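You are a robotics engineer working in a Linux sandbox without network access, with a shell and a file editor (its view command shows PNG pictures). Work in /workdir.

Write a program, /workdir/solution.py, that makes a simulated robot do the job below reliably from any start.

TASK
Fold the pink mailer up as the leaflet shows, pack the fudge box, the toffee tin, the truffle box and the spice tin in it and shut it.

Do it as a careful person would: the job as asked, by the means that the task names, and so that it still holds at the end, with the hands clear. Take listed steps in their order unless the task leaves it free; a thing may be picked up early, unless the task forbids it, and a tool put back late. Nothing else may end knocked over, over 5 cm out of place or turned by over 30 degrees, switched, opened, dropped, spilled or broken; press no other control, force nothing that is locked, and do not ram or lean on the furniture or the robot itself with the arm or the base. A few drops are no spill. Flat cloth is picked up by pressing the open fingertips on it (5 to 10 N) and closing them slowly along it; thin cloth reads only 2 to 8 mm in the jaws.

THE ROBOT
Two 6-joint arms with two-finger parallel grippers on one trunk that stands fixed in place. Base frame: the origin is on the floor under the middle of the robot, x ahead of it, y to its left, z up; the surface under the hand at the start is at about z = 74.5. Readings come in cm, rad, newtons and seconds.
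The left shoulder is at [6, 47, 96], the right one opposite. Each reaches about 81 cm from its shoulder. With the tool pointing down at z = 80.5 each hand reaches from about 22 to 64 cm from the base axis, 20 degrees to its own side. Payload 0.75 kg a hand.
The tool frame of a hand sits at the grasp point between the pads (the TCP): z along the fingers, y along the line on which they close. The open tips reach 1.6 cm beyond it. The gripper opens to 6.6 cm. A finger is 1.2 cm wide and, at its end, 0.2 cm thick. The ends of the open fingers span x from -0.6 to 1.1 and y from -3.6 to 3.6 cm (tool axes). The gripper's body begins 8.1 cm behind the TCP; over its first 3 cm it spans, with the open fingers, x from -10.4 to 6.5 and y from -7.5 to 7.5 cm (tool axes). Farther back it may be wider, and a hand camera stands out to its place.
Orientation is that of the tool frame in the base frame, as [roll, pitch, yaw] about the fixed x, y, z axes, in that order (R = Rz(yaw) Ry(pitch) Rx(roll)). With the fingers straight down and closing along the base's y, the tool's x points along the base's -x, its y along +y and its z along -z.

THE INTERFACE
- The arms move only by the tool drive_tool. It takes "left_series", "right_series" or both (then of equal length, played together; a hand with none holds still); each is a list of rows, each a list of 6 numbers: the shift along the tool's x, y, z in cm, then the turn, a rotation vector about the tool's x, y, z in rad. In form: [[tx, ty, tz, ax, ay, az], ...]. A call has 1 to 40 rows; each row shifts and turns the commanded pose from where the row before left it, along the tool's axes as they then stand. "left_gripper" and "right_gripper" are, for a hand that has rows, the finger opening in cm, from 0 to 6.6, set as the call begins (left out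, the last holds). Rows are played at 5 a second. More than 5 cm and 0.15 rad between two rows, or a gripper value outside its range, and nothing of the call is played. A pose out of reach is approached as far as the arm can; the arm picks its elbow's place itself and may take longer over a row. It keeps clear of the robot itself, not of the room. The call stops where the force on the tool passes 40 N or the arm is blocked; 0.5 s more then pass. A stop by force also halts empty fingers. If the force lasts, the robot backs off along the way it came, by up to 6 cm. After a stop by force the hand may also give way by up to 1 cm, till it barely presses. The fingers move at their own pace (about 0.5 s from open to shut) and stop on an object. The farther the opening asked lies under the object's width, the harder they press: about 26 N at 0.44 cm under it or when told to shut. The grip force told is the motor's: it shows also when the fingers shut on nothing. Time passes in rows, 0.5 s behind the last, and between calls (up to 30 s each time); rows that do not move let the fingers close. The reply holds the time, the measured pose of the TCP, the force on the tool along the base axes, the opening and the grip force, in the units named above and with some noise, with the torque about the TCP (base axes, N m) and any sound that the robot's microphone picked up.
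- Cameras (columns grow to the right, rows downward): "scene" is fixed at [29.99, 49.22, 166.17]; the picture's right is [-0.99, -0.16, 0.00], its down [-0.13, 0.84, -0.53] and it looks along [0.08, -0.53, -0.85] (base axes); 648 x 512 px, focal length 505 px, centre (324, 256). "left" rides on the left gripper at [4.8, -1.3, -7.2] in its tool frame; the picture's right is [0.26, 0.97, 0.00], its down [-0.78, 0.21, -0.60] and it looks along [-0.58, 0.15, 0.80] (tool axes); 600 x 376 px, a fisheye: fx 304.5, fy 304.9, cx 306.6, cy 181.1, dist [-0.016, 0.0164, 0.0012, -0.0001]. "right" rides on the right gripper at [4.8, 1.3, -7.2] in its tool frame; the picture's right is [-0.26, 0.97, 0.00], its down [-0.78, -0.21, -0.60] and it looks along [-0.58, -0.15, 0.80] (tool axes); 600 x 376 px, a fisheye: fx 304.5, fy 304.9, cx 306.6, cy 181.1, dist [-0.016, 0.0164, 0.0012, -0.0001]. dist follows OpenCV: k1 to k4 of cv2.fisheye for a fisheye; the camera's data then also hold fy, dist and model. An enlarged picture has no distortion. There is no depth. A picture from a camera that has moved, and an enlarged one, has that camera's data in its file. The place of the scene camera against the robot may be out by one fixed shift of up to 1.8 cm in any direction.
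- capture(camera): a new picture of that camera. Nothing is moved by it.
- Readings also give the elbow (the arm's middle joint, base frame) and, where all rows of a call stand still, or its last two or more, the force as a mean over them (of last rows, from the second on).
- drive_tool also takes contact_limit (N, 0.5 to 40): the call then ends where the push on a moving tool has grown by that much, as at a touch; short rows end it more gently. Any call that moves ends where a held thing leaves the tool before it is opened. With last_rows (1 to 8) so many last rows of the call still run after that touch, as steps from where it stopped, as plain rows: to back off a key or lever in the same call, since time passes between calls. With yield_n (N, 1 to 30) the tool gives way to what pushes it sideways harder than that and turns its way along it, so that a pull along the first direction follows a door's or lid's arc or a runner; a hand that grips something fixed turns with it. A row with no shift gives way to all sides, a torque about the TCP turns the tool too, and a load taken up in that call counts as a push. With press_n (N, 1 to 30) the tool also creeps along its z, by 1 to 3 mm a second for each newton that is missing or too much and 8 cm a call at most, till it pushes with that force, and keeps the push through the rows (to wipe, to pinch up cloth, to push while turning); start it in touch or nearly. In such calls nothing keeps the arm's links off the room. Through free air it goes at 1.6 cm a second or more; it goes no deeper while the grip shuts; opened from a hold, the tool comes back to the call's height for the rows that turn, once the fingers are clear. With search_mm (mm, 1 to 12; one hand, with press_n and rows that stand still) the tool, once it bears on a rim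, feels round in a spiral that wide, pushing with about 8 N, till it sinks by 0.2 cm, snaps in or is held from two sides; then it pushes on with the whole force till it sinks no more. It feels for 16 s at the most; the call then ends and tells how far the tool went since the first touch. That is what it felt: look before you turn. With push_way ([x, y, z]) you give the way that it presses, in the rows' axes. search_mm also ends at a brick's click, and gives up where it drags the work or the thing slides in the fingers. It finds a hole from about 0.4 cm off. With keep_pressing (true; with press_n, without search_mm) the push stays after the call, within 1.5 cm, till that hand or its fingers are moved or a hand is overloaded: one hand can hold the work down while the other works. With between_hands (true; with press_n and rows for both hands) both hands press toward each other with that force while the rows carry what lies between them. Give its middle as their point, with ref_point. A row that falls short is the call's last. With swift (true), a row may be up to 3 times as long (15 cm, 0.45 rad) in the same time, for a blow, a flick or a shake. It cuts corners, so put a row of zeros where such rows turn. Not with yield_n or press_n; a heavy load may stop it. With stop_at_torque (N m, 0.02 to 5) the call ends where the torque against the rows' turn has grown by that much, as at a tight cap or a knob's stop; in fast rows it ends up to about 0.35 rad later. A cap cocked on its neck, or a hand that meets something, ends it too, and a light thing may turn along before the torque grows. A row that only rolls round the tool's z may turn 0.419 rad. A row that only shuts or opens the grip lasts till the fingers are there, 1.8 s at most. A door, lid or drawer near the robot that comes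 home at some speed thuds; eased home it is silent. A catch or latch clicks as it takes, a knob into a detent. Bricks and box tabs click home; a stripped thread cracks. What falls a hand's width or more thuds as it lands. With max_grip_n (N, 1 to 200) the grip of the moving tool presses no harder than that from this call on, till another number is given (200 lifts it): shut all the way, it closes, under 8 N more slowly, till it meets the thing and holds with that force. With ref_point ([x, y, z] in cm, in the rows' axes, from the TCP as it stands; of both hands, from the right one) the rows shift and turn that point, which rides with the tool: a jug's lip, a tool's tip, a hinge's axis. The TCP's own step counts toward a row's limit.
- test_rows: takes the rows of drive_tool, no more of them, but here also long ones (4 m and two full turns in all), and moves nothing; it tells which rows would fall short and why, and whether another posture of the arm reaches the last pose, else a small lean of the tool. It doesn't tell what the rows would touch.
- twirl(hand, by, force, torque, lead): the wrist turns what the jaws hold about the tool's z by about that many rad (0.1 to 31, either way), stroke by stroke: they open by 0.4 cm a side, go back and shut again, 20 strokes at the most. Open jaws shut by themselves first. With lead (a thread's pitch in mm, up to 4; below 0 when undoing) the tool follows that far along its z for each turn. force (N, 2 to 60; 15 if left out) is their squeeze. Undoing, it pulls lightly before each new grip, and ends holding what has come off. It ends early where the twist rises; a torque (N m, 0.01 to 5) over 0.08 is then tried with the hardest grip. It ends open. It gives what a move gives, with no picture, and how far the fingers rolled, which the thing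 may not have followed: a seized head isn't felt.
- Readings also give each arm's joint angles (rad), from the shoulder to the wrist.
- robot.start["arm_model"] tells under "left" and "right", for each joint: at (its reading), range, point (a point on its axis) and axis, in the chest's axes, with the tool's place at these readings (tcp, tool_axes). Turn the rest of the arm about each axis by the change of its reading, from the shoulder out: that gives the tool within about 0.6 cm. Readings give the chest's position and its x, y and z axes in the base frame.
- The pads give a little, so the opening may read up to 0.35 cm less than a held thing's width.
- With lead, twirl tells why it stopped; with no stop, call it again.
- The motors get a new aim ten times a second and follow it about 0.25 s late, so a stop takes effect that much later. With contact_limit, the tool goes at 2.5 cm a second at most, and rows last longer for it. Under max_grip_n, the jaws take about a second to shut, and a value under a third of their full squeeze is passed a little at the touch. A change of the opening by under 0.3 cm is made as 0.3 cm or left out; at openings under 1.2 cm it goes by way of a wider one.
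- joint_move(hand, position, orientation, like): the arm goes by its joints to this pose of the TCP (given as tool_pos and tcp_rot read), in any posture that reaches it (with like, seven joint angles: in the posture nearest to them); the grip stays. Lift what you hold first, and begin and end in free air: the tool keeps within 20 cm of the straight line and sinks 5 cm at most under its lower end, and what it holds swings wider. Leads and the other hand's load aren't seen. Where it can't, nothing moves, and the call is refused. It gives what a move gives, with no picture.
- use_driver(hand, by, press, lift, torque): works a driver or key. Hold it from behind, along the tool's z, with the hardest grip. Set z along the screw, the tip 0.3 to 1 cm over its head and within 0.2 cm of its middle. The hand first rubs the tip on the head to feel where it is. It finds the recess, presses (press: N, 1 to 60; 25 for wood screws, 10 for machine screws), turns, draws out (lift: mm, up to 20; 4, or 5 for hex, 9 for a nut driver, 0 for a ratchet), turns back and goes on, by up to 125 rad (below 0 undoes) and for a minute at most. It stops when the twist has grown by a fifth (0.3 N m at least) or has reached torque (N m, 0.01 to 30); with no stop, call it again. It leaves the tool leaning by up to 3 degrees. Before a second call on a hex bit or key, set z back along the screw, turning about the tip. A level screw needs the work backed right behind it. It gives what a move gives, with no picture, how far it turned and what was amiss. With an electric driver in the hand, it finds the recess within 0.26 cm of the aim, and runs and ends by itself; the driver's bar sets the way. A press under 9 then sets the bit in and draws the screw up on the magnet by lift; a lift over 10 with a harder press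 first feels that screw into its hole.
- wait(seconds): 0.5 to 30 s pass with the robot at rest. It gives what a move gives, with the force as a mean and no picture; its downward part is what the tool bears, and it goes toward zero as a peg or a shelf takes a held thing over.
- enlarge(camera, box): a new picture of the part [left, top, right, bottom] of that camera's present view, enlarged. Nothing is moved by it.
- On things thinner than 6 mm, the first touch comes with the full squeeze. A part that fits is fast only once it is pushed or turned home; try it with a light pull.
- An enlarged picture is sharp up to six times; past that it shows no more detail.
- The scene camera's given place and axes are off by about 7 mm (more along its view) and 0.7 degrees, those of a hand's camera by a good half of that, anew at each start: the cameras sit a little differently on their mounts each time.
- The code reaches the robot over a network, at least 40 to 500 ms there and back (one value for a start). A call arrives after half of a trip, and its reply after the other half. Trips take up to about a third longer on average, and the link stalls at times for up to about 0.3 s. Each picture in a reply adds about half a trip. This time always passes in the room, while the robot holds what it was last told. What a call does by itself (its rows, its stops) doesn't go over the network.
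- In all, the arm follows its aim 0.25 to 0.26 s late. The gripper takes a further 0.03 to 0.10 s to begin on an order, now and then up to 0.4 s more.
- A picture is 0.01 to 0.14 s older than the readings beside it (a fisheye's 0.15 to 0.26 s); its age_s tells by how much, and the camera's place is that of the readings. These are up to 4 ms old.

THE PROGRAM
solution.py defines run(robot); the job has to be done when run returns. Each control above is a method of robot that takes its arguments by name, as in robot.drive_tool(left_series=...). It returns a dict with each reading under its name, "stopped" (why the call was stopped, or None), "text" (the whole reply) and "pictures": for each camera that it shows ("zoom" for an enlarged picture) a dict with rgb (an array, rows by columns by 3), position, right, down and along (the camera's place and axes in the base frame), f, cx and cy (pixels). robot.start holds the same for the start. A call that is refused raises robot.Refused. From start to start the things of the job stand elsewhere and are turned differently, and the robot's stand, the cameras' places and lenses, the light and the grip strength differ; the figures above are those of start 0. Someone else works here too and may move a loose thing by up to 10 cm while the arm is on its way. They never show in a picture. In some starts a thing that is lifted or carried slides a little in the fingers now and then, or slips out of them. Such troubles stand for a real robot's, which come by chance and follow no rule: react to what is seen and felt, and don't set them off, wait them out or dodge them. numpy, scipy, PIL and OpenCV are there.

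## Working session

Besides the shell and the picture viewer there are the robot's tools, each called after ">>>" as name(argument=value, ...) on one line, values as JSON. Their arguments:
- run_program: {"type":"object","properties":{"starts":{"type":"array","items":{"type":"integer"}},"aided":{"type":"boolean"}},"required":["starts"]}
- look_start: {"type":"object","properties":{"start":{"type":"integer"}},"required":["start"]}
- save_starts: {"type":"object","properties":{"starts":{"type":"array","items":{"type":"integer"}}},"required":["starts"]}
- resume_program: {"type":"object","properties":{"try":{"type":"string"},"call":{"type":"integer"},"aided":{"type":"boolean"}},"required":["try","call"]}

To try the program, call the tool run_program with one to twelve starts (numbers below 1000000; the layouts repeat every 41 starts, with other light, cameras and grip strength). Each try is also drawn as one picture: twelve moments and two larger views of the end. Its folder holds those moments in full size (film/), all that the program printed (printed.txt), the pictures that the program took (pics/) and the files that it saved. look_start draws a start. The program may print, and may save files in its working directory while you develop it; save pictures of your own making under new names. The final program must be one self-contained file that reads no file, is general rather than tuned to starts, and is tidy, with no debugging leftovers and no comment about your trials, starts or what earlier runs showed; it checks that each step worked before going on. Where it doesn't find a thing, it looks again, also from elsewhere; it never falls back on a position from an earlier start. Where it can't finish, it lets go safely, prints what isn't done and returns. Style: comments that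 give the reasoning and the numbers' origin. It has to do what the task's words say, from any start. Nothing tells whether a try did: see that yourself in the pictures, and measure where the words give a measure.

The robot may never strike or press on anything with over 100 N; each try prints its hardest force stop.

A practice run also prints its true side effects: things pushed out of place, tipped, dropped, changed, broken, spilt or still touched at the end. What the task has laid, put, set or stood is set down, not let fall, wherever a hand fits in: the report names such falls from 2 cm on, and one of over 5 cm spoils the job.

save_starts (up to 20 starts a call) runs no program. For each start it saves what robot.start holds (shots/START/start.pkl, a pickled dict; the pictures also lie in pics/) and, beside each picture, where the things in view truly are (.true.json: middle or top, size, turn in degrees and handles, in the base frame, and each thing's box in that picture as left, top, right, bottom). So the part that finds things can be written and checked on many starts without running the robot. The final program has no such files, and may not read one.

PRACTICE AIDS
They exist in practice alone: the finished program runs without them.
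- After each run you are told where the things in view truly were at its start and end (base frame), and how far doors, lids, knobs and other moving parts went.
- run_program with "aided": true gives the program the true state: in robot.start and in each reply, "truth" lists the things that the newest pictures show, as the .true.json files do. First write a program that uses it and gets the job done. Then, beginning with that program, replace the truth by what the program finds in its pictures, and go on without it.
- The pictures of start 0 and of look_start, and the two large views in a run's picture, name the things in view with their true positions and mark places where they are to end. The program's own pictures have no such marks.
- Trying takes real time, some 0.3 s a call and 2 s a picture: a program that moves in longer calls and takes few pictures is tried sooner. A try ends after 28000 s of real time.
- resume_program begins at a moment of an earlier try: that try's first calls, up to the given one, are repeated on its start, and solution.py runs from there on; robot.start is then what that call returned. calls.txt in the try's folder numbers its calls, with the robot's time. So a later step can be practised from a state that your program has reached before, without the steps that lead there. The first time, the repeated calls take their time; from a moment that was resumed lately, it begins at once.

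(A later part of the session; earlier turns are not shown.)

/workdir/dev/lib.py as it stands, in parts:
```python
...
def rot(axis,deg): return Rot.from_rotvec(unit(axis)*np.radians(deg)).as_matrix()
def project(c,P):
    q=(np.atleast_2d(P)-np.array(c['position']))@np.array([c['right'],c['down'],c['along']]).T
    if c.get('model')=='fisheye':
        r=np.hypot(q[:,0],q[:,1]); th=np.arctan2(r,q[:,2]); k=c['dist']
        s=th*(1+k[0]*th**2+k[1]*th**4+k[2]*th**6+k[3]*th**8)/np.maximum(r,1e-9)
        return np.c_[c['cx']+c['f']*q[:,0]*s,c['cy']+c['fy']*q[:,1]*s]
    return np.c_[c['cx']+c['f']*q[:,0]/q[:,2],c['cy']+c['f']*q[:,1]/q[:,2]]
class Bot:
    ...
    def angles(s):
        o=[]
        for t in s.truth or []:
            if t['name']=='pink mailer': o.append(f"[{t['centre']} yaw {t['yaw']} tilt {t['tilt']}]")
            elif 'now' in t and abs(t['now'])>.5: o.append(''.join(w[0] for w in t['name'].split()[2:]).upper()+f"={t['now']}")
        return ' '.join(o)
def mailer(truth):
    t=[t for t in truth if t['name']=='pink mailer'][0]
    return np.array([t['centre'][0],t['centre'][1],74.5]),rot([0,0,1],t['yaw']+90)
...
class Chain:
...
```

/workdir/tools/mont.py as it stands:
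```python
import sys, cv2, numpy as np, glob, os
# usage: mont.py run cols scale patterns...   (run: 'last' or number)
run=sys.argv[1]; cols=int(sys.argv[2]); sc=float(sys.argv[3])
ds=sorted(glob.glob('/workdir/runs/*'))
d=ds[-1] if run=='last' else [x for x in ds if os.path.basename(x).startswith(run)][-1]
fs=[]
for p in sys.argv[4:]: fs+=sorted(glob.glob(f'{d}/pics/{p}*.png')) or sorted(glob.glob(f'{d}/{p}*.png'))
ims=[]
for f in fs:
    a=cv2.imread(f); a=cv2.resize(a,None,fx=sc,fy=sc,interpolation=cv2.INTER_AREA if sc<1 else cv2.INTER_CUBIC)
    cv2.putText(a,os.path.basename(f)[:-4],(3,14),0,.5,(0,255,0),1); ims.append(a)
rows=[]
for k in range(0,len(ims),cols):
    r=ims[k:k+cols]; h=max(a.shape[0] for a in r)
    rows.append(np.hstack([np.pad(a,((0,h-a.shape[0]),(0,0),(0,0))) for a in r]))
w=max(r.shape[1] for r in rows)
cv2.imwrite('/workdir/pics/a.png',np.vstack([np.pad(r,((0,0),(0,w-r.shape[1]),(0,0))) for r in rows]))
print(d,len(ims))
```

View /workdir/pics/a.png

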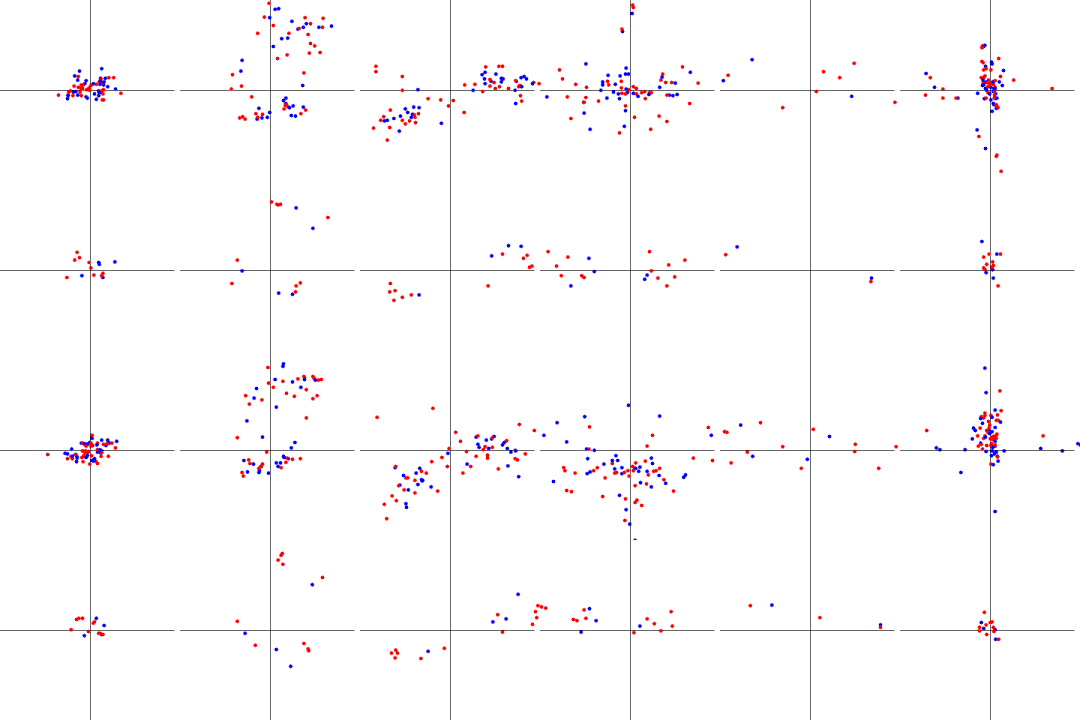

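```bash
cd /workdir; python3 - <<'E'
import sys; sys.path.insert(0,'dev')
from lib import *
from scipy.optimize import least_squares
D=pickle.load(open('dev/cal35.pkl','rb')); O,M=mailer(D['start']['truth'])
s=40
us=np.arange(30,-14,-1/s); vs=np.arange(23,-23,-1/s); U,V=np.meshgrid(us,vs,indexing='ij')
P=O+np.c_[U.ravel(),V.ravel(),np.full(U.size,.3)]@M.T
out=None
for c in D['zoom']:
    q=(project(c,P)-.5).astype(np.float32).reshape(*U.shape,2)
    im=cv2.remap(c['rgb'][:,:,::-1],q[...,0],q[...,1],cv2.INTER_CUBIC)
    ok=(q[...,0]>1)&(q[...,0]<646)&(q[...,1]>1)&(q[...,1]<510)
    out=im if out is None else np.where(ok[...,None],im,out)
g=out.copy()
for k in range(-24,32):
    y=int((30-k)*s); x=int((23-k)*s)
    for kk in range(-24,32): cv2.circle(g,(x,int((30-kk)*s)),1,(0,0,0),-1)
    cv2.putText(g,str(k),(x-8,12),0,.4,(255,0,0)); cv2.putText(g,str(k),(0,y+4),0,.4,(255,0,0))
cv2.imwrite('pics/flat.png',out); cv2.imwrite('pics/a.png',g)
E
```

```text
(no output)
```

View /workdir/pics/a.png

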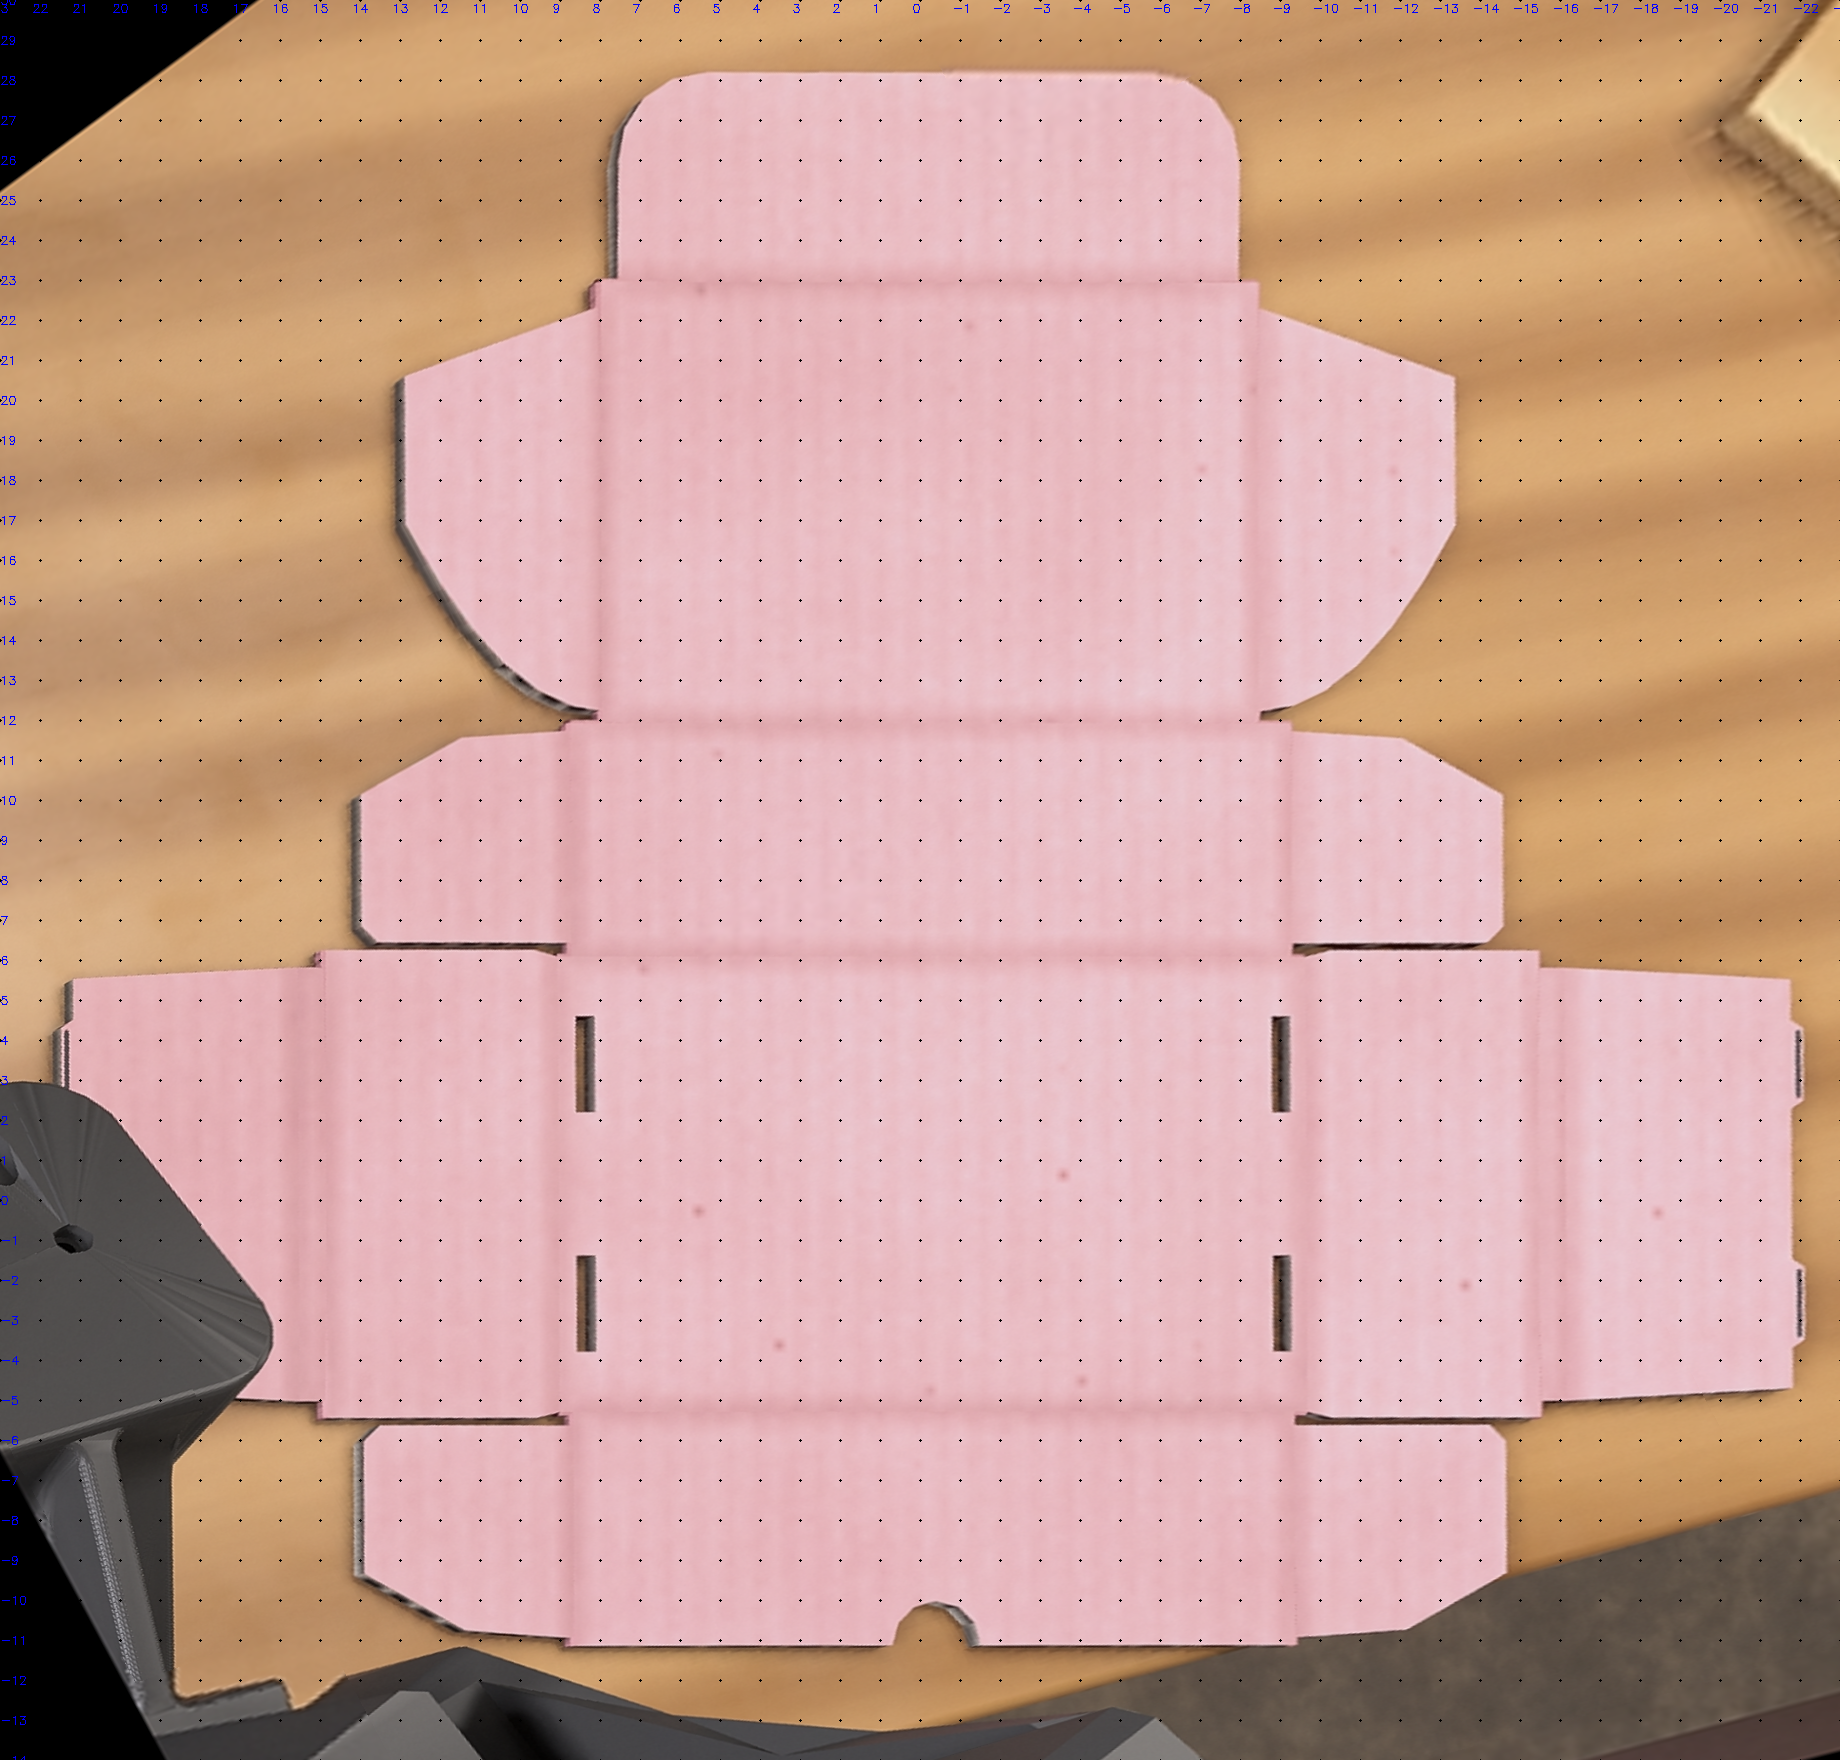

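```bash
cd /workdir; cat > dev/model.py <<'E'
from lib import *
from scipy.ndimage import map_coordinates
T=0.3
def mirror(poly): return [(u,-v) for u,v in poly[::-1]]
def both(half): return half+mirror(half)
EAR=[(6.0,9.0),(11.27,9.0),(11.09,11.77),(9.69,14.23),(6.4,14.23),(6.0,13.83)]
LEFT={ # name: parent, hinge point (u,v), outward direction (u,v), outline, hinge edges omitted by rule
 'OW':('base',(0,9.3),(0,1),[(-5.65,9.3),(5.65,9.3),(5.82,9.9),(5.82,15.1),(-5.82,15.1),(-5.82,9.9)]),
 'WT':('OW',(0,15.1),(0,1),[(-5.4,15.1),(5.4,15.1),(5.37,15.8),(-5.37,15.8)]),
 'IW':('WT',(0,15.8),(0,1),[(-5.37,15.8),(5.37,15.8),(5.08,21.35),(4.0,21.35),(2.0,21.35),(-2.0,21.35),(-4.0,21.35),(-5.08,21.35)]),
 'BE':('BW',(0,9.0),(0,1),EAR),
 'FE':('FW',(0,9.0),(0,1),[(-u,v) for u,v in EAR[::-1]]),
 'WG':('LID',(0,8.15),(0,1),[(11.75,8.15),(21.75,8.15),(20.08,13.05),(16.4,13.05),(15.0,12.25),(13.8,11.4),(12.9,10.57),(12.25,9.75),(11.85,8.93)]),
}
PANELS={'base':(None,None,None,both([(5.65,9.3),(-5.65,9.3)])),
 'FW':('base',(-5.65,0),(-1,0),both([(-5.65,9.0),(-11.48,9.0),(-11.48,1.05),(-10.74,.74),(-10.43,.01)])),
 'BW':('base',(5.65,0),(1,0),both([(11.5,9.0),(5.65,9.0)])),
 'LID':('BW',(11.5,0),(1,0),both([(22.42,8.15),(11.5,8.15)])),
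 'TF':('LID',(22.42,0),(1,0),both([(27.65,5.6),(27.48,6.4),(27.0,7.1),(26.3,7.57),(25.5,7.73),(22.42,7.73)]))}
for side,sg in(('L',1),('R',-1)):
    for n,(par,hp,d,poly) in LEFT.items():
        PANELS[side+n]=(side+par if par in LEFT else par,(hp[0],sg*hp[1]),(d[0],sg*d[1]),poly if sg>0 else mirror(poly))
SLOTS=[[(a*1.8,b*8.42),(a*4.16,b*8.42),(a*4.16,b*8.89),(a*1.8,b*8.89)] for a in(1,-1) for b in(1,-1)]
NAMES=list(PANELS)
def inside(poly,pts):
    poly=np.asarray(poly); a=poly[None]; b=np.roll(poly,-1,0)[None]; x=pts[:,:1]; y=pts[:,1:2]
    with np.errstate(divide='ignore',invalid='ignore'):
        hit=((a[...,1]>y)!=(b[...,1]>y))&(x<a[...,0]+(y-a[...,1])*(b[...,0]-a[...,0])/(b[...,1]-a[...,1]))
    return hit.sum(1)%2==1
def frames(ang):
    F={'base':(np.eye(3),np.zeros(3))}
    for n in NAMES[1:]:
        par,hp,d,_=PANELS[n]; Q=rot([d[1],-d[0],0],ang.get(n,0.)); h=np.array([hp[0],hp[1],T/2]); R,t=F[par]
        F[n]=(R@Q,t+R@(h-Q@h))
    return F
def edge_samples(step=.35):
    S=[]
    for k,n in enumerate(NAMES):
        polys=[(PANELS[n][3],1)]+([(s,-1) for s in SLOTS] if n=='base' else [])
        for poly,sg in polys:
            p=np.array(poly,float); q=np.roll(p,-1,0); sg*=np.sign((p[:,0]*q[:,1]-p[:,1]*q[:,0]).sum())
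            for a,b in zip(p,q):
                L=np.linalg.norm(b-a); t=(b-a)/L; o=sg*np.array([t[1],-t[0]])
                if L<.4: continue
                m=max(1,int(L/step))
                for s in (np.arange(m)+.5)/m:
                    x=a+(b-a)*s
                    if n[1:]=='IW' and abs(x[1])>21.3 and 1.9<abs(x[0])<4.1: continue
                    hinge=any(inside(PANELS[j][3],(x+.05*o)[None])[0] for j in NAMES if j!=n)
                    if not hinge: S.append([k,*x,*t,*o])
    return np.array(S)
EDGE=edge_samples()
def edges3d(ang,eye,F=None,sel=None):
    """outline of the face that each panel shows to the eye: points, tangents, outward directions"""
    F=F or frames(ang); E=EDGE if sel is None else EDGE[sel]; k=E[:,0].astype(int)
    R=np.array([F[n][0] for n in NAMES]); t=np.array([F[n][1] for n in NAMES])
    h=np.einsum('ki,ki->k',eye-t,R[:,:,2])
    loc=np.c_[E[:,1:3],np.where(h>T/2,T,0)[k]]
    P=np.einsum('nij,nj->ni',R[k],loc)+t[k]
    return P,np.einsum('nij,nj->ni',R[k][:,:,:2],E[:,3:5]),np.einsum('nij,nj->ni',R[k][:,:,:2],E[:,5:7])
def hits(F,eye,P):
    """for each panel, the share of the way from the eye to each point at which the ray meets it (inf if not)"""
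    out=np.full((len(NAMES),len(P)),np.inf)
    for k,n in enumerate(NAMES):
        R,t=F[n]; e=(eye-t)@R; q=(P-t)@R; w=T if e[2]>T/2 else 0
        with np.errstate(divide='ignore',invalid='ignore'): s=(w-e[2])/(q[:,2]-e[2])
        x=e[:2]+s[:,None]*(q[:,:2]-e[:2]); ok=(s>0)&inside(PANELS[n][3],np.nan_to_num(x))
        out[k,ok]=s[ok]
    return out
def moved(c,R,t):
    """the camera c as seen in a frame whose pose in the base frame is R, t"""
    c=dict(c); c['position']=R.T@(np.array(c['position'])-t)
    for a in('right','down','along'): c[a]=R.T@np.array(c[a])
    return c
def nudged(c,x,about):
    c=dict(c); Q=Rot.from_rotvec(x[3:6]).as_matrix(); c['position']=about+Q@(c['position']-about)+x[:3]
    for a in('right','down','along'): c[a]=Q@c[a]
    return c
def pinkness(rgb,sigma=.8):
    a=np.log(cv2.GaussianBlur(rgb.astype(np.float32),(0,0),sigma)+25); return a[...,0]+a[...,2]-2*a[...,1],a.mean(2)
def draw(c,ang,im=None,col=(0,255,0),sc=1):
    im=cv2.resize(c['rgb'][:,:,::-1],None,fx=sc,fy=sc) if im is None else im
    F=frames(ang); P,_,_=edges3d(ang,c['position'],F); H=hits(F,c['position'],P); H[EDGE[:,0].astype(int),np.arange(len(P))]=np.inf
    for p in project(c,P[H.min(0)>.995]): cv2.circle(im,(int(p[0]*sc*4-2),int(p[1]*sc*4-2)),3,col,-1,shift=2)
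    return im
def fit_flat(c,about,ranges=(40,30,20,12,8,5,3,3),ang={}):
    m,lum=pinkness(c['rgb']); Hh,Ww=m.shape; x=np.zeros(6); c0=c
    for r in ranges:
        c=nudged(c0,x,about); P,Tn,On=edges3d(ang,c['position']); p=project(c,P)
        t=project(c,P+.05*Tn)-p; n=np.c_[t[:,1],-t[:,0]]; n/=np.linalg.norm(n,axis=1)[:,None]; n*=np.sign(((project(c,P+.05*On)-p)*n).sum(1))[:,None]
        ok=(p[:,0]>3)&(p[:,0]<Ww-3)&(p[:,1]>3)&(p[:,1]<Hh-3)
        if r>8: ok&=(hits(frames(ang),c['position'],P+On*.6).min(0)==np.inf)
        s=np.arange(-r-2,r+2.1,.5); Q=p[ok,None]+s[None,:,None]*n[ok,None]-.5
        v=map_coordinates(m,[Q[...,1],Q[...,0]],order=1,mode='nearest'); l=map_coordinates(lum,[Q[...,1],Q[...,0]],order=1,mode='nearest')
        g=(v[:,:-4]-v[:,4:])*(np.minimum(l[:,:-4],np.roll(l,-6,1)[:,4:])>4.5)*(v[:,:-4]>.05); s=s[2:-2]
        k=(g*np.exp(-.5*(s/r)**2)).argmax(1); i=np.arange(len(k)); w=np.clip(g[i,k]/.1,0,1)*(g[i,k]>.03)
        kk=np.clip(k,1,len(s)-2); a,b_,d=g[i,kk-1],g[i,kk],g[i,kk+1]; off=s[kk]+.25*np.clip((a-d)/np.minimum(a-2*b_+d,-1e-6),-1,1)
        J=np.stack([((project(nudged(c0,x+1e-4*e,about),P[ok])-p[ok])*n[ok]).sum(1)/1e-4 for e in np.eye(6)],1)
        pr=np.diag(1/np.array([.7,.7,.7,.07,.07,.07])**2); dx=np.zeros(6); sg=max(.5,r/5)
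        for it in range(6):
            res=off-J@dx; ww=w/(1+(res/(sg*(3 if it<2 else 1)))**2)/sg**2/6
            dx=np.linalg.solve(J.T@(J*ww[:,None])+pr,J.T@(ww*off)-pr@x)
        x=x+dx
    return nudged(c0,x,about),x,int(((np.abs(res)<1)&(w>0)).sum()),np.median(np.abs(res[w>0]))
E
python3 - <<'E'
import sys; sys.path.insert(0,'dev')
from model import *
ims=[]
for f in ('cal33','cal35'):
    D=pickle.load(open(f'dev/{f}.pkl','rb')); O,M=mailer(D['start']['truth'])
    for h,c,r in D['pics']:
        c=moved(c,M,O); tcp=M.T@(np.array(r[h+'_tool_pos'])-O); R=M.T@Rot.from_euler('xyz',r[h+'_tcp_rot']).as_matrix()
        c2,x,n,e=fit_flat(c,tcp)
        print(f,h[0],'tcp',np.round(tcp),'d',x[:3],'rot',np.round(np.degrees(x[3:]),1),'tool',np.round(np.degrees(R.T@x[3:]),1),n,'%.2f'%e)
        ims.append(cv2.resize(draw(c2,{}),None,fx=.5,fy=.5,interpolation=cv2.INTER_AREA))
cv2.imwrite('pics/a.png',np.vstack([np.hstack(ims[k:k+6]) for k in range(0,36,6)]))
E
```

```text
cal33 l tcp [ 4.  6. 15.] d [-0.12  0.55  0.13] rot [ 1.7 -3.6 -1. ] tool [-2.  -0.9  3.5] 179 0.46
cal33 l tcp [ 6.  1. 13.] d [-0.61  0.23  0.32] rot [ 0.1 -3.4 -1.9] tool [ 1.4 -1.3  3.4] 144 0.23
cal33 l tcp [10.  6. 11.] d [-0.84 -0.06  0.61] rot [ 0.6 -2.8 -2.3] tool [ 1.4 -0.5  3.3] 136 0.25
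cal33 l tcp [ 7.  3. 16.] d [-0.34 -0.1   0.61] rot [-0.8 -2.8 -2. ] tool [ 1.9 -0.2  3. ] 172 0.56
cal33 l tcp [1. 7. 9.] d [-0.41  0.51  0.09] rot [ 1.1 -3.7 -1.3] tool [-0.7 -2.1  3.4] 136 0.68
cal33 l tcp [ 0.  7. 14.] d [-0.56 -0.36  0.51] rot [-0.8 -1.7 -3.1] tool [ 1.3 -0.6  3.3] 212 0.37
cal33 l tcp [12.  7. 15.] d [-0.44  0.09  0.35] rot [-0.1 -3.6 -1.3] tool [ 1.1 -1.8  3.2] 168 0.26
cal33 l tcp [3. 4. 9.] d [-0.47 -0.47  0.49] rot [-1.3 -1.2 -3.1] tool [ 1.4 -0.6  3.3] 210 0.36
cal33 l tcp [ 6.  1. 11.] d [-0.81 -0.77  0.68] rot [-0.5 -1.  -3.3] tool [0.6 1.9 2.9] 160 0.31
cal33 r tcp [11. -9. 13.] d [0.08 0.4  0.09] rot [ 2.9 -0.4  0.3] tool [-2.8 -1.1 -0.3] 35 0.21
cal33 r tcp [ 9. -4. 16.] d [0.07 0.08 0.24] rot [ 1.7  0.  -0.2] tool [-1.4 -1.   0.1] 10 0.11
cal33 r tcp [12. -3. 12.] d [-0.63 -0.21 -0.11] rot [-2.7  6.1  1.7] tool [ 2.9  6.2 -0. ] 7 0.86
cal33 r tcp [  9. -13.   7.] d [ 0.33  0.21 -0.69] rot [1.5 0.1 0. ] tool [-0.   1.5  0.2] 61 0.90
cal33 r tcp [11. -3. 14.] d [-0.    0.15  0.12] rot [ 2.4 -0.3  0.8] tool [-1.2 -1.8 -1.4] 13 0.89
cal33 r tcp [ 9. -1.  9.] d [ 0.16  0.42 -0.29] rot [-0.4  1.3  0.8] tool [-0.1  1.4 -0.6] 29 0.34
cal33 r tcp [  5. -13.   8.] d [-0.09  0.75 -0.26] rot [ 1.6 -1.2 -0.2] tool [-0.7 -1.7 -0.8] 57 0.61
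cal33 r tcp [  3. -10.  11.] d [ 0.55  0.43 -0.81] rot [ 0.3 -2.  -5.9] tool [-1.3 -4.8  3.7] 15 1.82
cal33 r tcp [  3. -14.  12.] d [-0.41  0.77 -0.31] rot [ 1.9 -1.2 -0.1] tool [-1.5 -1.1 -1.2] 71 1.12
cal35 l tcp [ 4.  6. 15.] d [ 0.16 -0.14 -0.06] rot [-0.9  1.5  1.4] tool [ 0.2  0.2 -2.2] 137 0.73
cal35 l tcp [ 5.  1. 13.] d [-0.03  0.6  -0.17] rot [-2.1 -0.4 -0.5] tool [ 2.1  0.6 -0.4] 14 0.80
cal35 l tcp [11.  6. 13.] d [-0.08 -0.21 -0.22] rot [-0.   0.6  0.8] tool [-0.5 -0.2 -0.8] 46 0.66
cal35 l tcp [ 7.  3. 16.] d [-0.03  0.32 -0.11] rot [-1.2  1.5  0.7] tool [-0.3  1.3 -1.6] 69 1.19
cal35 l tcp [1. 7. 9.] d [-0.05  0.02 -0.02] rot [-0.9  0.4  0.9] tool [ 0.8  0.  -1.1] 98 1.37
cal35 l tcp [ 0.  7. 14.] d [0.16 0.26 0.1 ] rot [-1.2  1.5  1.5] tool [ 0.3  1.4 -1.9] 117 0.65
cal35 l tcp [12.  7. 14.] d [ 0.02 -0.19 -0.09] rot [-0.3  0.8  1. ] tool [ 0.   0.1 -1.3] 112 0.37
cal35 l tcp [4. 4. 9.] d [-0.04  0.13 -0.01] rot [-0.3  0.9  1.4] tool [-0.1  0.8 -1.4] 162 0.52
cal35 l tcp [ 6.  2. 11.] d [-0.06  0.14 -0.15] rot [-0.4  0.2  1.3] tool [-0.  -0.3 -1.3] 150 0.44
cal35 r tcp [11. -9. 13.] d [-0.08  0.14  0.36] rot [ 0.7 -0.7  2.1] tool [-0.7  0.1 -2.2] 196 0.36
cal35 r tcp [ 9. -4. 16.] d [-0.13 -0.01  0.27] rot [ 1.4 -0.1  2.8] tool [-1.4 -0.1 -2.9] 183 0.54
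cal35 r tcp [11. -2. 13.] d [-0.36  0.22  0.46] rot [2.5 0.7 3.4] tool [-1.8  0.5 -3.9] 81 1.05
cal35 r tcp [ 10. -13.   6.] d [0.09 0.25 0.07] rot [0.8 0.9 2.7] tool [ 0.6  1.8 -2.3] 89 0.73
cal35 r tcp [10. -3. 15.] d [-0.25 -0.48  0.48] rot [ 2.5 -2.2  0.7] tool [ 1.1 -1.8 -2.6] 184 0.36
cal35 r tcp [ 9. -1.  9.] d [ 0.07 -0.38 -0.13] rot [ 0.3 -0.1  3. ] tool [-1.4  0.2 -2.7] 124 0.68
cal35 r tcp [  6. -13.   7.] d [-0.04 -0.06  0.54] rot [ 1.9 -1.2  1.2] tool [-0.4 -1.2 -2.2] 237 0.52
cal35 r tcp [  4. -11.  10.] d [0.04 0.16 0.51] rot [ 1.7 -1.5  1.1] tool [-0.9 -0.9 -2.2] 214 0.49
cal35 r tcp [  4. -15.  10.] d [-0.25  0.41  0.65] rot [2.8 0.1 1.8] tool [-1.7 -0.1 -2.8] 212 0.63
```

View /workdir/pics/a.png

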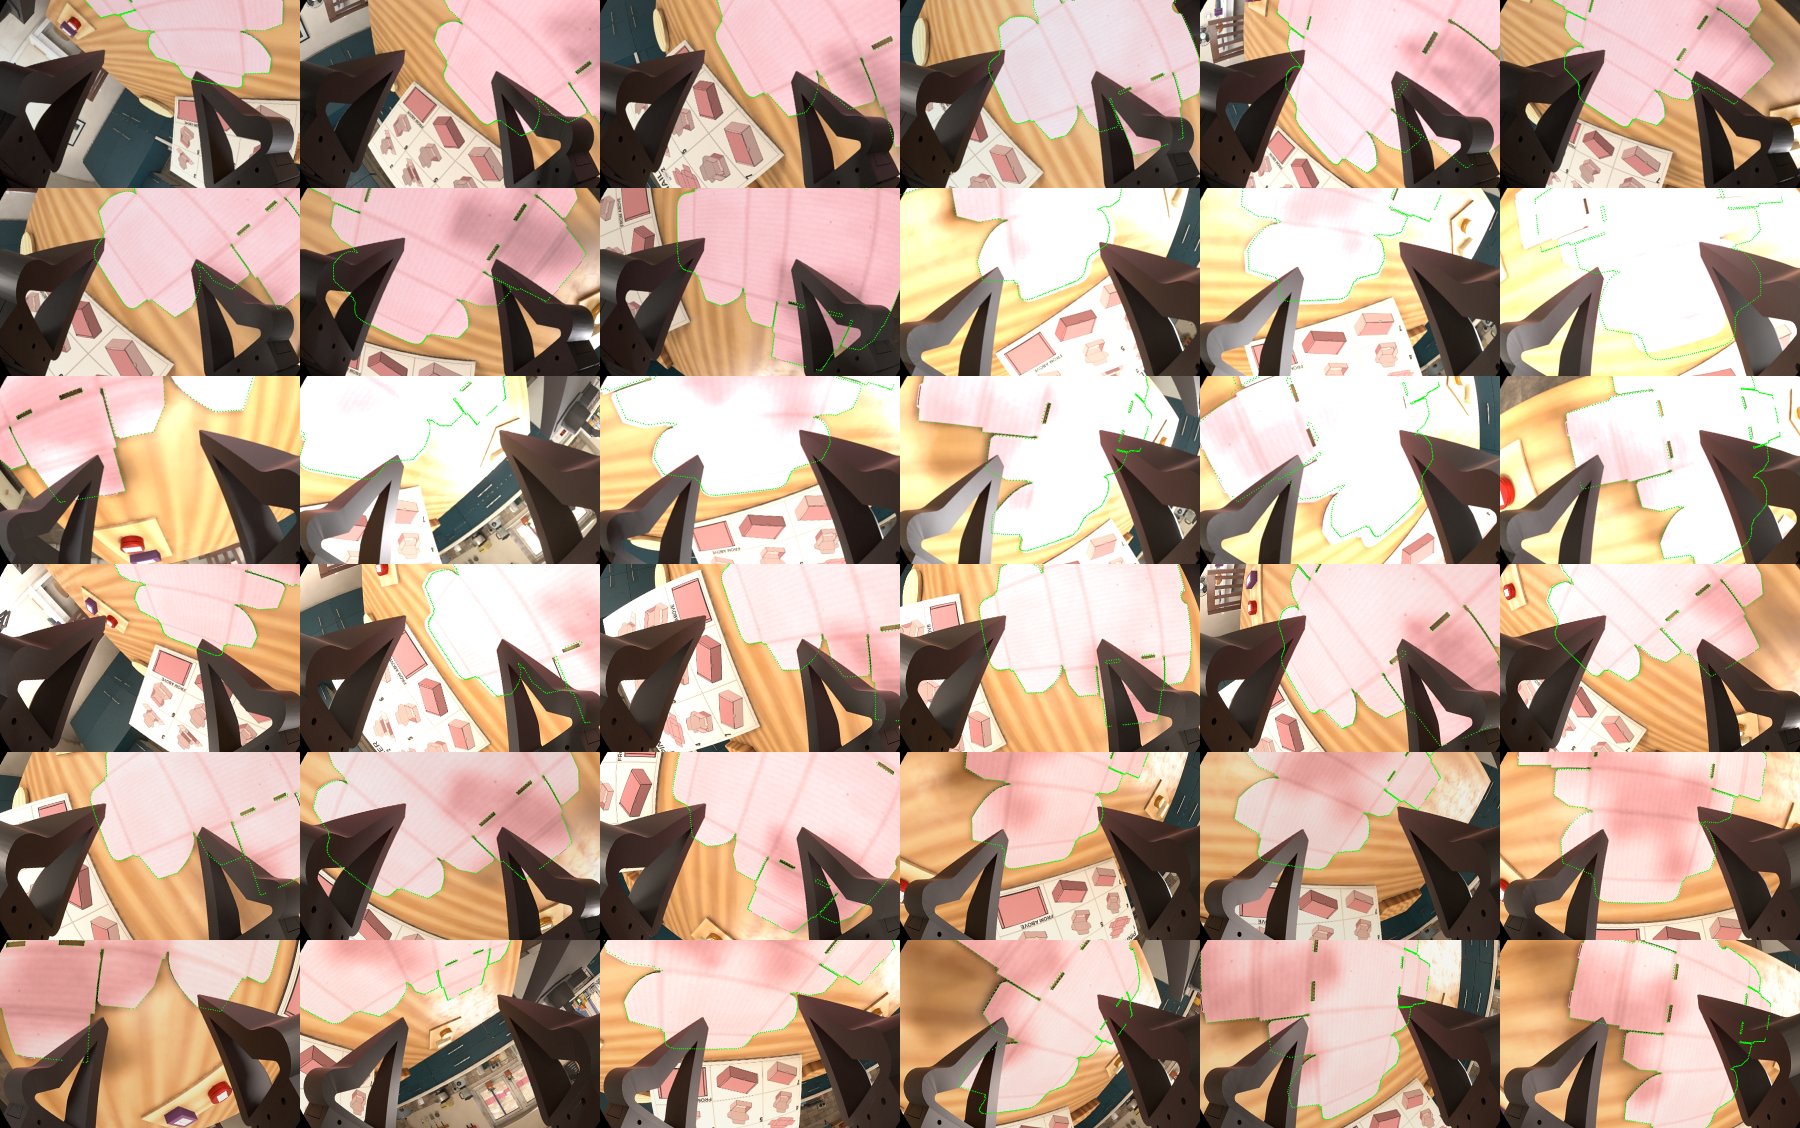

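```bash
cd /workdir
cat > dev/motion.py <<'E'
from model import *
import re
SIDES={'left':1,'right':-1}
def turn_vec(R): return Rot.from_matrix(R).as_rotvec()
def lean(s,tilt,az=90,roll=0):
    """tool leaning by tilt toward azimuth az (0: toward the robot, 90: its own side, 180: away);
    roll 0: closing line in the plane of the lean, bracket forward for az 90. s=+1 left, -1 right."""
    return rot(Z,s*(90-az))@rot(X,-s*tilt)@DOWN@rot(Z,s*roll)
def tip(side=0,g=0): return np.array([.25,side*(g/2+.06),1.6])
class Arm:
    def __init__(s,name,r):
        s.name=name; s.s=SIDES[name]; s.C=Chain(r['arm_model'][name],np.array(r['chest position']))
        s.lo=np.array([-3,-8,-13,-4,-2,-3])*1e-3; s.hi=np.array([4,30,4,5,8,5])*1e-3
        s.read(r); s.sync(); s.dp=np.zeros(3); s.dR=np.eye(3); s.g=6.6
    def read(s,r):
        s.p=np.array(r[s.name+'_tool_pos']); s.R=Rot.from_euler('xyz',r[s.name+'_tcp_rot']).as_matrix()
        s.q=s.C.ik(s.p,s.R,np.array(r[s.name+'_joint angles'])[s.C.use])[0]; s.open=r[s.name+'_opening']
        s.F=np.array(r.get(s.name+'_mean force',r[s.name+'_wrist_force']))
    def sync(s): s.qc=s.q.copy(); s.qd=s.q.copy(); s.cmd=s.C.fk(s.q)[:2]
    def pose(s,q=None):
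        p,R,_=s.C.fk(s.q if q is None else q); return p+s.dp,R@s.dR
    def ik(s,p,R,q): return s.C.ik(p-s.dp,R@s.dR.T,q)
class Rig:
    def __init__(s,robot):
        s.robot=robot; s.r=robot.start; s.A={h:Arm(h,s.r if 'arm_model' in s.r else {**s.r,'arm_model':pickle.load(open('/workdir/shots/0/start.pkl','rb'))['arm_model']}) for h in SIDES}
        s.scene=robot.start['pictures'].get('scene') or s.cap('scene'); s.sounds=[]
    cap=Bot.cap; zoom=Bot.zoom; angles=Bot.angles
    def move(s,paths,grip={},step=3.,turn=.11,free=True,hold=1,learn=None,**kw):
        poses={h:[] for h in paths}; last={h:s.A[h].pose(s.A[h].q if free else s.A[h].qd) for h in paths}
        n=len(next(iter(paths.values()))); steps=np.broadcast_to(step,n)
        for i in range(n):
            k=max(int(np.ceil(max(np.linalg.norm(paths[h][i][0]-last[h][0])/steps[i],np.linalg.norm(turn_vec(last[h][1].T@paths[h][i][1]))/turn,1e-3))) for h in paths)
            for h in paths:
                p,R=paths[h][i]; p0,R0=last[h]; w=turn_vec(R0.T@R)
                poses[h]+=[(p0+(p-p0)*j/k,R0@Rot.from_rotvec(w*j/k).as_matrix()) for j in range(1,k+1)]; last[h]=(p,R)
        plan={}
        for h in paths:
            a=s.A[h]; q=a.q if free else a.qd; o=a.qc-q; L=[]; run=np.zeros(6)
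            for p,R in poses[h]:
                q2,e=a.ik(p,R,q)
                if e>.05 or (np.minimum(q2-a.C.range[:,0],a.C.range[:,1]-q2)<.04).any(): raise RuntimeError(f'{h} cannot reach {p} e={e:.2f} q={q2}')
                d=q2-q; o=np.clip(o+12*d,-a.hi,-a.lo); run=np.where(run*d>0,run+d,d); q=q2; L.append((q,q+o))
            plan[h]=(L+[L[-1]]*hold,run)
        seq={h:[] for h in paths}; prev={h:s.A[h].cmd for h in paths}
        for i in range(len(plan[h][0])):
            tgt={h:s.A[h].C.fk(plan[h][0][i][1])[:2] for h in paths}
            k=max(int(max(np.linalg.norm(tgt[h][0]-prev[h][0])/4.9,np.linalg.norm(turn_vec(prev[h][1].T@tgt[h][1]))/.148))+1 for h in paths)
            for h in paths:
                (p0,R0),(p,R)=prev[h],tgt[h]; w=turn_vec(R0.T@R)
                for j in range(1,k+1):
                    pj,Rj=p0+(p-p0)*j/k,R0@Rot.from_rotvec(w*j/k).as_matrix(); pp,Rp=prev[h]
                    seq[h].append(([float(x) for x in np.r_[Rp.T@(pj-pp),turn_vec(Rp.T@Rj)]],(pj,Rj),plan[h][0][i])); prev[h]=(pj,Rj)
        N=len(seq[h])
        for a0 in range(0,N,40):
            args=dict(kw)
            for h in paths:
                args[h+'_series']=[x[0] for x in seq[h][a0:a0+40]]
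                if h in grip: args[h+'_gripper']=s.A[h].g=grip[h]
            s.r=s.robot.drive_tool(**args)
            for a in s.A.values(): a.read(s.r)
            extra=[l for l in s.r['text'].split('\n') if not re.match(r'(clock|left_|right_|chest|left joints|right joints)',l)]
            if extra: print('   NOTE',s.r['clock'],extra)
            for h in paths: a=s.A[h]; _,a.cmd,(a.qd,a.qc)=seq[h][min(N,a0+40)-1]
            if s.r['stopped']:
                for h in paths: s.A[h].sync()
                return False
        if free if learn is None else learn:
            for h in paths:
                a=s.A[h]; e=a.q-a.qc; run=plan[h][1]
                a.lo=np.where(run>.02,a.lo+.5*np.clip(e-a.lo,-.01,.01),a.lo); a.hi=np.where(run<-.02,a.hi+.5*np.clip(e-a.hi,-.01,.01),a.hi); a.hi=np.maximum(a.hi,a.lo)
        return True
def hand_balls(s,g):
    """spheres (x,y,z,r) in the tool frame"""
    B=[]
    for sg in(1,-1):
        for d,xs,y,r in((1.2,(.2,),.35,.45),(2.4,(-.45,.6),.7,.55),(3.6,(-.9,.8),1.0,.7),(5,(-1.4,1.0),1.35,.9),(6.8,(-2,0,1.6),1.7,1.05),(8.3,(-1,1),1.7,1.1)):
            B+=[(x,sg*(g/2+y),1.6-d,r) for x in xs]
    B+=[(x,y,-8.7,1.6) for x in(-.8,.8) for y in np.linspace(-6.4,6.4,7)]
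    B+=[(-9.3,y,-11.3,2.3) for y in(-.8,.8)]+[(-7.6,0,-12.7,2.5),(-4.5,0,-12.2,1.6),(5.3,-1.3*s,-8,1.5),(3.3,-s,-9,1.2),(0,0,-12,3.3),(0,0,-16,3.3),(0,0,-20,3.6)]
    return np.array(B)
def panel_points(ang,step=.7):
    F=frames(ang); P=[]
    for n in NAMES:
        poly=np.array(PANELS[n][3]); lo,hi=poly.min(0),poly.max(0)
        g=np.stack(np.meshgrid(*[np.linspace(a+.02,b-.02,int((b-a)/step)+2) for a,b in zip(lo,hi)]),-1).reshape(-1,2); g=np.r_[g[inside(poly,g)],poly]
        P.append(np.c_[g,np.full(len(g),T/2)]@F[n][0].T+F[n][1])
    return dict(zip(NAMES,P))
def placed(B,p,R): return np.c_[B[:,:3]@R.T+p,B[:,3]]
def gap(B,P,r=0): return (np.linalg.norm(B[:,None,:3]-P[None,:,:3],axis=2)-B[:,3:]-r).min(1)
E
cat > solution.py <<'E'
import sys; sys.path.insert(0,'/workdir/dev')
from motion import *
def run(robot):
    b=Rig(robot); O,M=mailer(robot.start['truth']); L,Rt=b.A['left'],b.A['right']
    W=lambda u,v,w:O+M@np.array([u,v,w])
    def at(P,R,t): return (W(*P)-M@R@t,M@R)
    def where(a,t): p,R=a.pose(); return M.T@(p+R@t-O)
    def look(tag,t,cam='left'):
        b.cap(cam); print(tag,b.r['clock'],where(L,t),L.F,b.angles())
    Rh=lean(-1,30,35); Rl=lean(1,35); t=tip(1,6.6)
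    b.move({'right':[at((-1.5,-3,5),Rh,tip())],'left':[at((18,14,5),Rl,t)]},{'right':0,'left':6.6})
    print(where(Rt,tip()),where(L,t))
    b.move({'right':[at((-1.5,-3,1.5),Rh,tip())],'left':[at((18,14,1.5),Rl,t)]},step=.7)
    print(where(Rt,tip()),where(L,t))
    b.move({'right':[at((-1.5,-3,-1.2),Rh,tip())],'left':[at((18,14,-.4),Rl,t)]},step=.5,learn=False)
    print(where(Rt,tip()),Rt.F); look('down',t); z=where(L,t)[2]
    b.move({'left':[at((18,12.4,z-.25),Rl,t)]},step=.3,free=False); look('in',t)
    for P in ((18,12.1,z+1),(18,11.6,z+2),(18,10.9,z+3),(18,14,z+2.5),(18,14,z+.5),(18,11.5,z+.5),(17.5,11.5,z+3),(16,11.5,z+6),(14,11.5,z+9)):
        b.move({'left':[at(P,Rl,t)]},step=.4,free=False); look(str(P),t)
E
```

```text
(no output)
```

>>> run_program(starts=[5], aided=true)

```text
start 5: the program crashed; ended at 5 s after 2 calls; force stops 0; side effects: none; picture: runs/011_start5/film.png
truly, at the start (base frame, cm): pink mailer middle [33.4, -2.4, 74.6], turned -93.0 degrees; fudge box middle [41.5, 40.4, 76.3], turned 143.0 degrees; pink mailer inside top [33.8, -2.4, 74.8], turned -93.0 degrees; toffee tin middle [35.6, 33.6, 76.3], turned 132.0 degrees; truffle box middle [34.4, -45.9, 76.3], turned 6.0 degrees; spice tin middle [34.0, -36.9, 76.3], turned -5.0 degrees; pink mailer left outer wall middle [34.2, 9.8, 74.6], turned to -0.0 degrees (shut 90.0, open 0.0); pink mailer left wall top middle [34.4, 13.1, 74.6], turned to 0.0 degrees (shut 90.0, open 0.0); pink mailer left inner wall middle [34.6, 16.2, 74.6], turned to 0.0 degrees (shut 90.0, open 0.0); pink mailer left front ear middle [25.7, 9.6, 74.6], turned to -0.0 degrees (shut 90.0, open 0.0); pink mailer left back ear middle [42.5, 8.6, 74.6], turned to 0.0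 degrees (shut 90.0, open 0.0); pink mailer right inner wall middle [32.3, -21.0, 74.6], turned to 0.0 degrees (shut 90.0, open 0.0); pink mailer right wall top middle [32.5, -17.8, 74.6], turned to 0.0 degrees (shut 90.0, open 0.0); pink mailer front wall middle [24.9, -1.9, 74.6], turned to 0.0 degrees (shut 90.0, open 0.0); pink mailer back wall middle [42.0, -2.9, 74.6], turned to -0.0 degrees (shut 90.0, open 0.0); pink mailer right outer wall middle [32.7, -14.6, 74.6], turned to -0.0 degrees (shut 90.0, open 0.0)
truly, at the end (base frame, cm): pink mailer middle [33.4, -2.4, 74.6], turned -93.0 degrees; fudge box middle [41.5, 40.4, 76.3], turned 143.0 degrees; pink mailer inside top [33.8, -2.4, 74.8], turned -93.0 degrees; toffee tin middle [35.6, 33.6, 76.3], turned 132.0 degrees; truffle box middle [34.4, -45.9, 76.3], turned 6.0 degrees; spice tin middle [34.0, -36.9, 76.3], turned -5.0 degrees; pink mailer left lid wing middle [51.1, 6.9, 74.6], turned to 0.0 degrees (shut 90.0, open 0.0); pink mailer front wall middle [24.9, -1.9, 74.6], turned to 0.0 degrees (shut 90.0, open 0.0); pink mailer right outer wall middle [32.7, -14.6, 74.6], turned to -0.0 degrees (shut 90.0, open 0.0); pink mailer right front ear middle [24.3, -13.3, 74.6], turned to -0.0 degrees (shut 90.0, open 0.0); pink mailer left back ear middle [42.5, 8.6, 74.6], turned to 0.0 degrees (shut 90.0, open 0.0); pink mailer back wall middle [42.0, -2.9, 74.6], turned to -0.0 degrees (shut 90.0, open 0.0); pink mailer right wall top middle [32.5, -17.8, 74.6], turned to 0.0 degrees (shut 90.0, open 0.0); pink mailer lid middle [50.3, -3.4, 74.6], turned to -0.0 degrees (shut 90.0, open 0.0); pink mailer right back ear middle [41.1, -14.4, 74.6], turned to 0.0 degrees (shut 90.0, open 0.0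); pink mailer tuck flap middle [58.3, -3.9, 74.6], turned to -0.0 degrees (shut 90.0, open 0.0)
truly, parts that move: pink mailer left outer wall turns from 90 (shut) to 0 (open) degrees: -0 at the start, -0 to -0 on the way, -0 at the end; pink mailer left wall top turns from 90 (shut) to 0 (open) degrees: 0 at the start, 0 to 0 on the way, 0 at the end; pink mailer left inner wall turns from 90 (shut) to 0 (open) degrees: 0 at the start, 0 to 0 on the way, 0 at the end; pink mailer left front ear turns from 90 (shut) to 0 (open) degrees: -0 at the start, -0 to -0 on the way, -0 at the end; pink mailer left back ear turns from 90 (shut) to 0 (open) degrees: 0 at the start, 0 to 0 on the way, 0 at the end; pink mailer right inner wall turns from 90 (shut) to 0 (open) degrees: 0 at the start, 0 to 0 on the way, 0 at the end; pink mailer right wall top turns from 90 (shut) to 0 (open) degrees: 0 at the start, 0 to 0 on the way, 0 at the end; pink mailer front wall turns from 90 (shut) to 0 (open) degrees: 0 at the start, 0 to 0 on the way, 0 at the end
[-1.44 -3.06  5.1 ] [18.1  14.07  5.02]
[-1.4  -3.    1.63] [17.87 13.76  1.51]
Traceback (most recent call last):
  File "solution.py", line 15, in run
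    b.move({'right':[at((-1.5,-3,-1.2),Rh,tip())],'left':[at((18,14,-.4),Rl,t)]},step=.5,learn=False)
    ~~~~~~^^^^^^^^^^^^^^^^^^^^^^^^^^^^^^^^^^^^^^^^^^^^^^^^^^^^^^^^^^^^^^^^^^^^^^^^^^^^^^^^^^^^^^^^^^^
  File "/workdir/dev/motion.py", line 41, in move
    if e>.05 or (np.minimum(q2-a.C.range[:,0],a.C.range[:,1]-q2)<.04).any(): raise RuntimeError(f'{h} cannot reach {p} e={e:.2f} q={q2}')
                                                                             ^^^^^^^^^^^^^^^^^^^^^^^^^^^^^^^^^^^^^^^^^^^^^^^^^^^^^^^^^^^^
RuntimeError: right cannot reach [31.27 -5.96 77.04] e=0.00 q=[ 1.13  0.57  1.92 -0.97  0.34  3.02]
```

```bash
cd /workdir; rm runs/*/pics/000_*; python3 tools/mont.py last 6 .5 '0[0-9][0-9]_left' film/11
```

```text
/workdir/runs/011_start5 1
```

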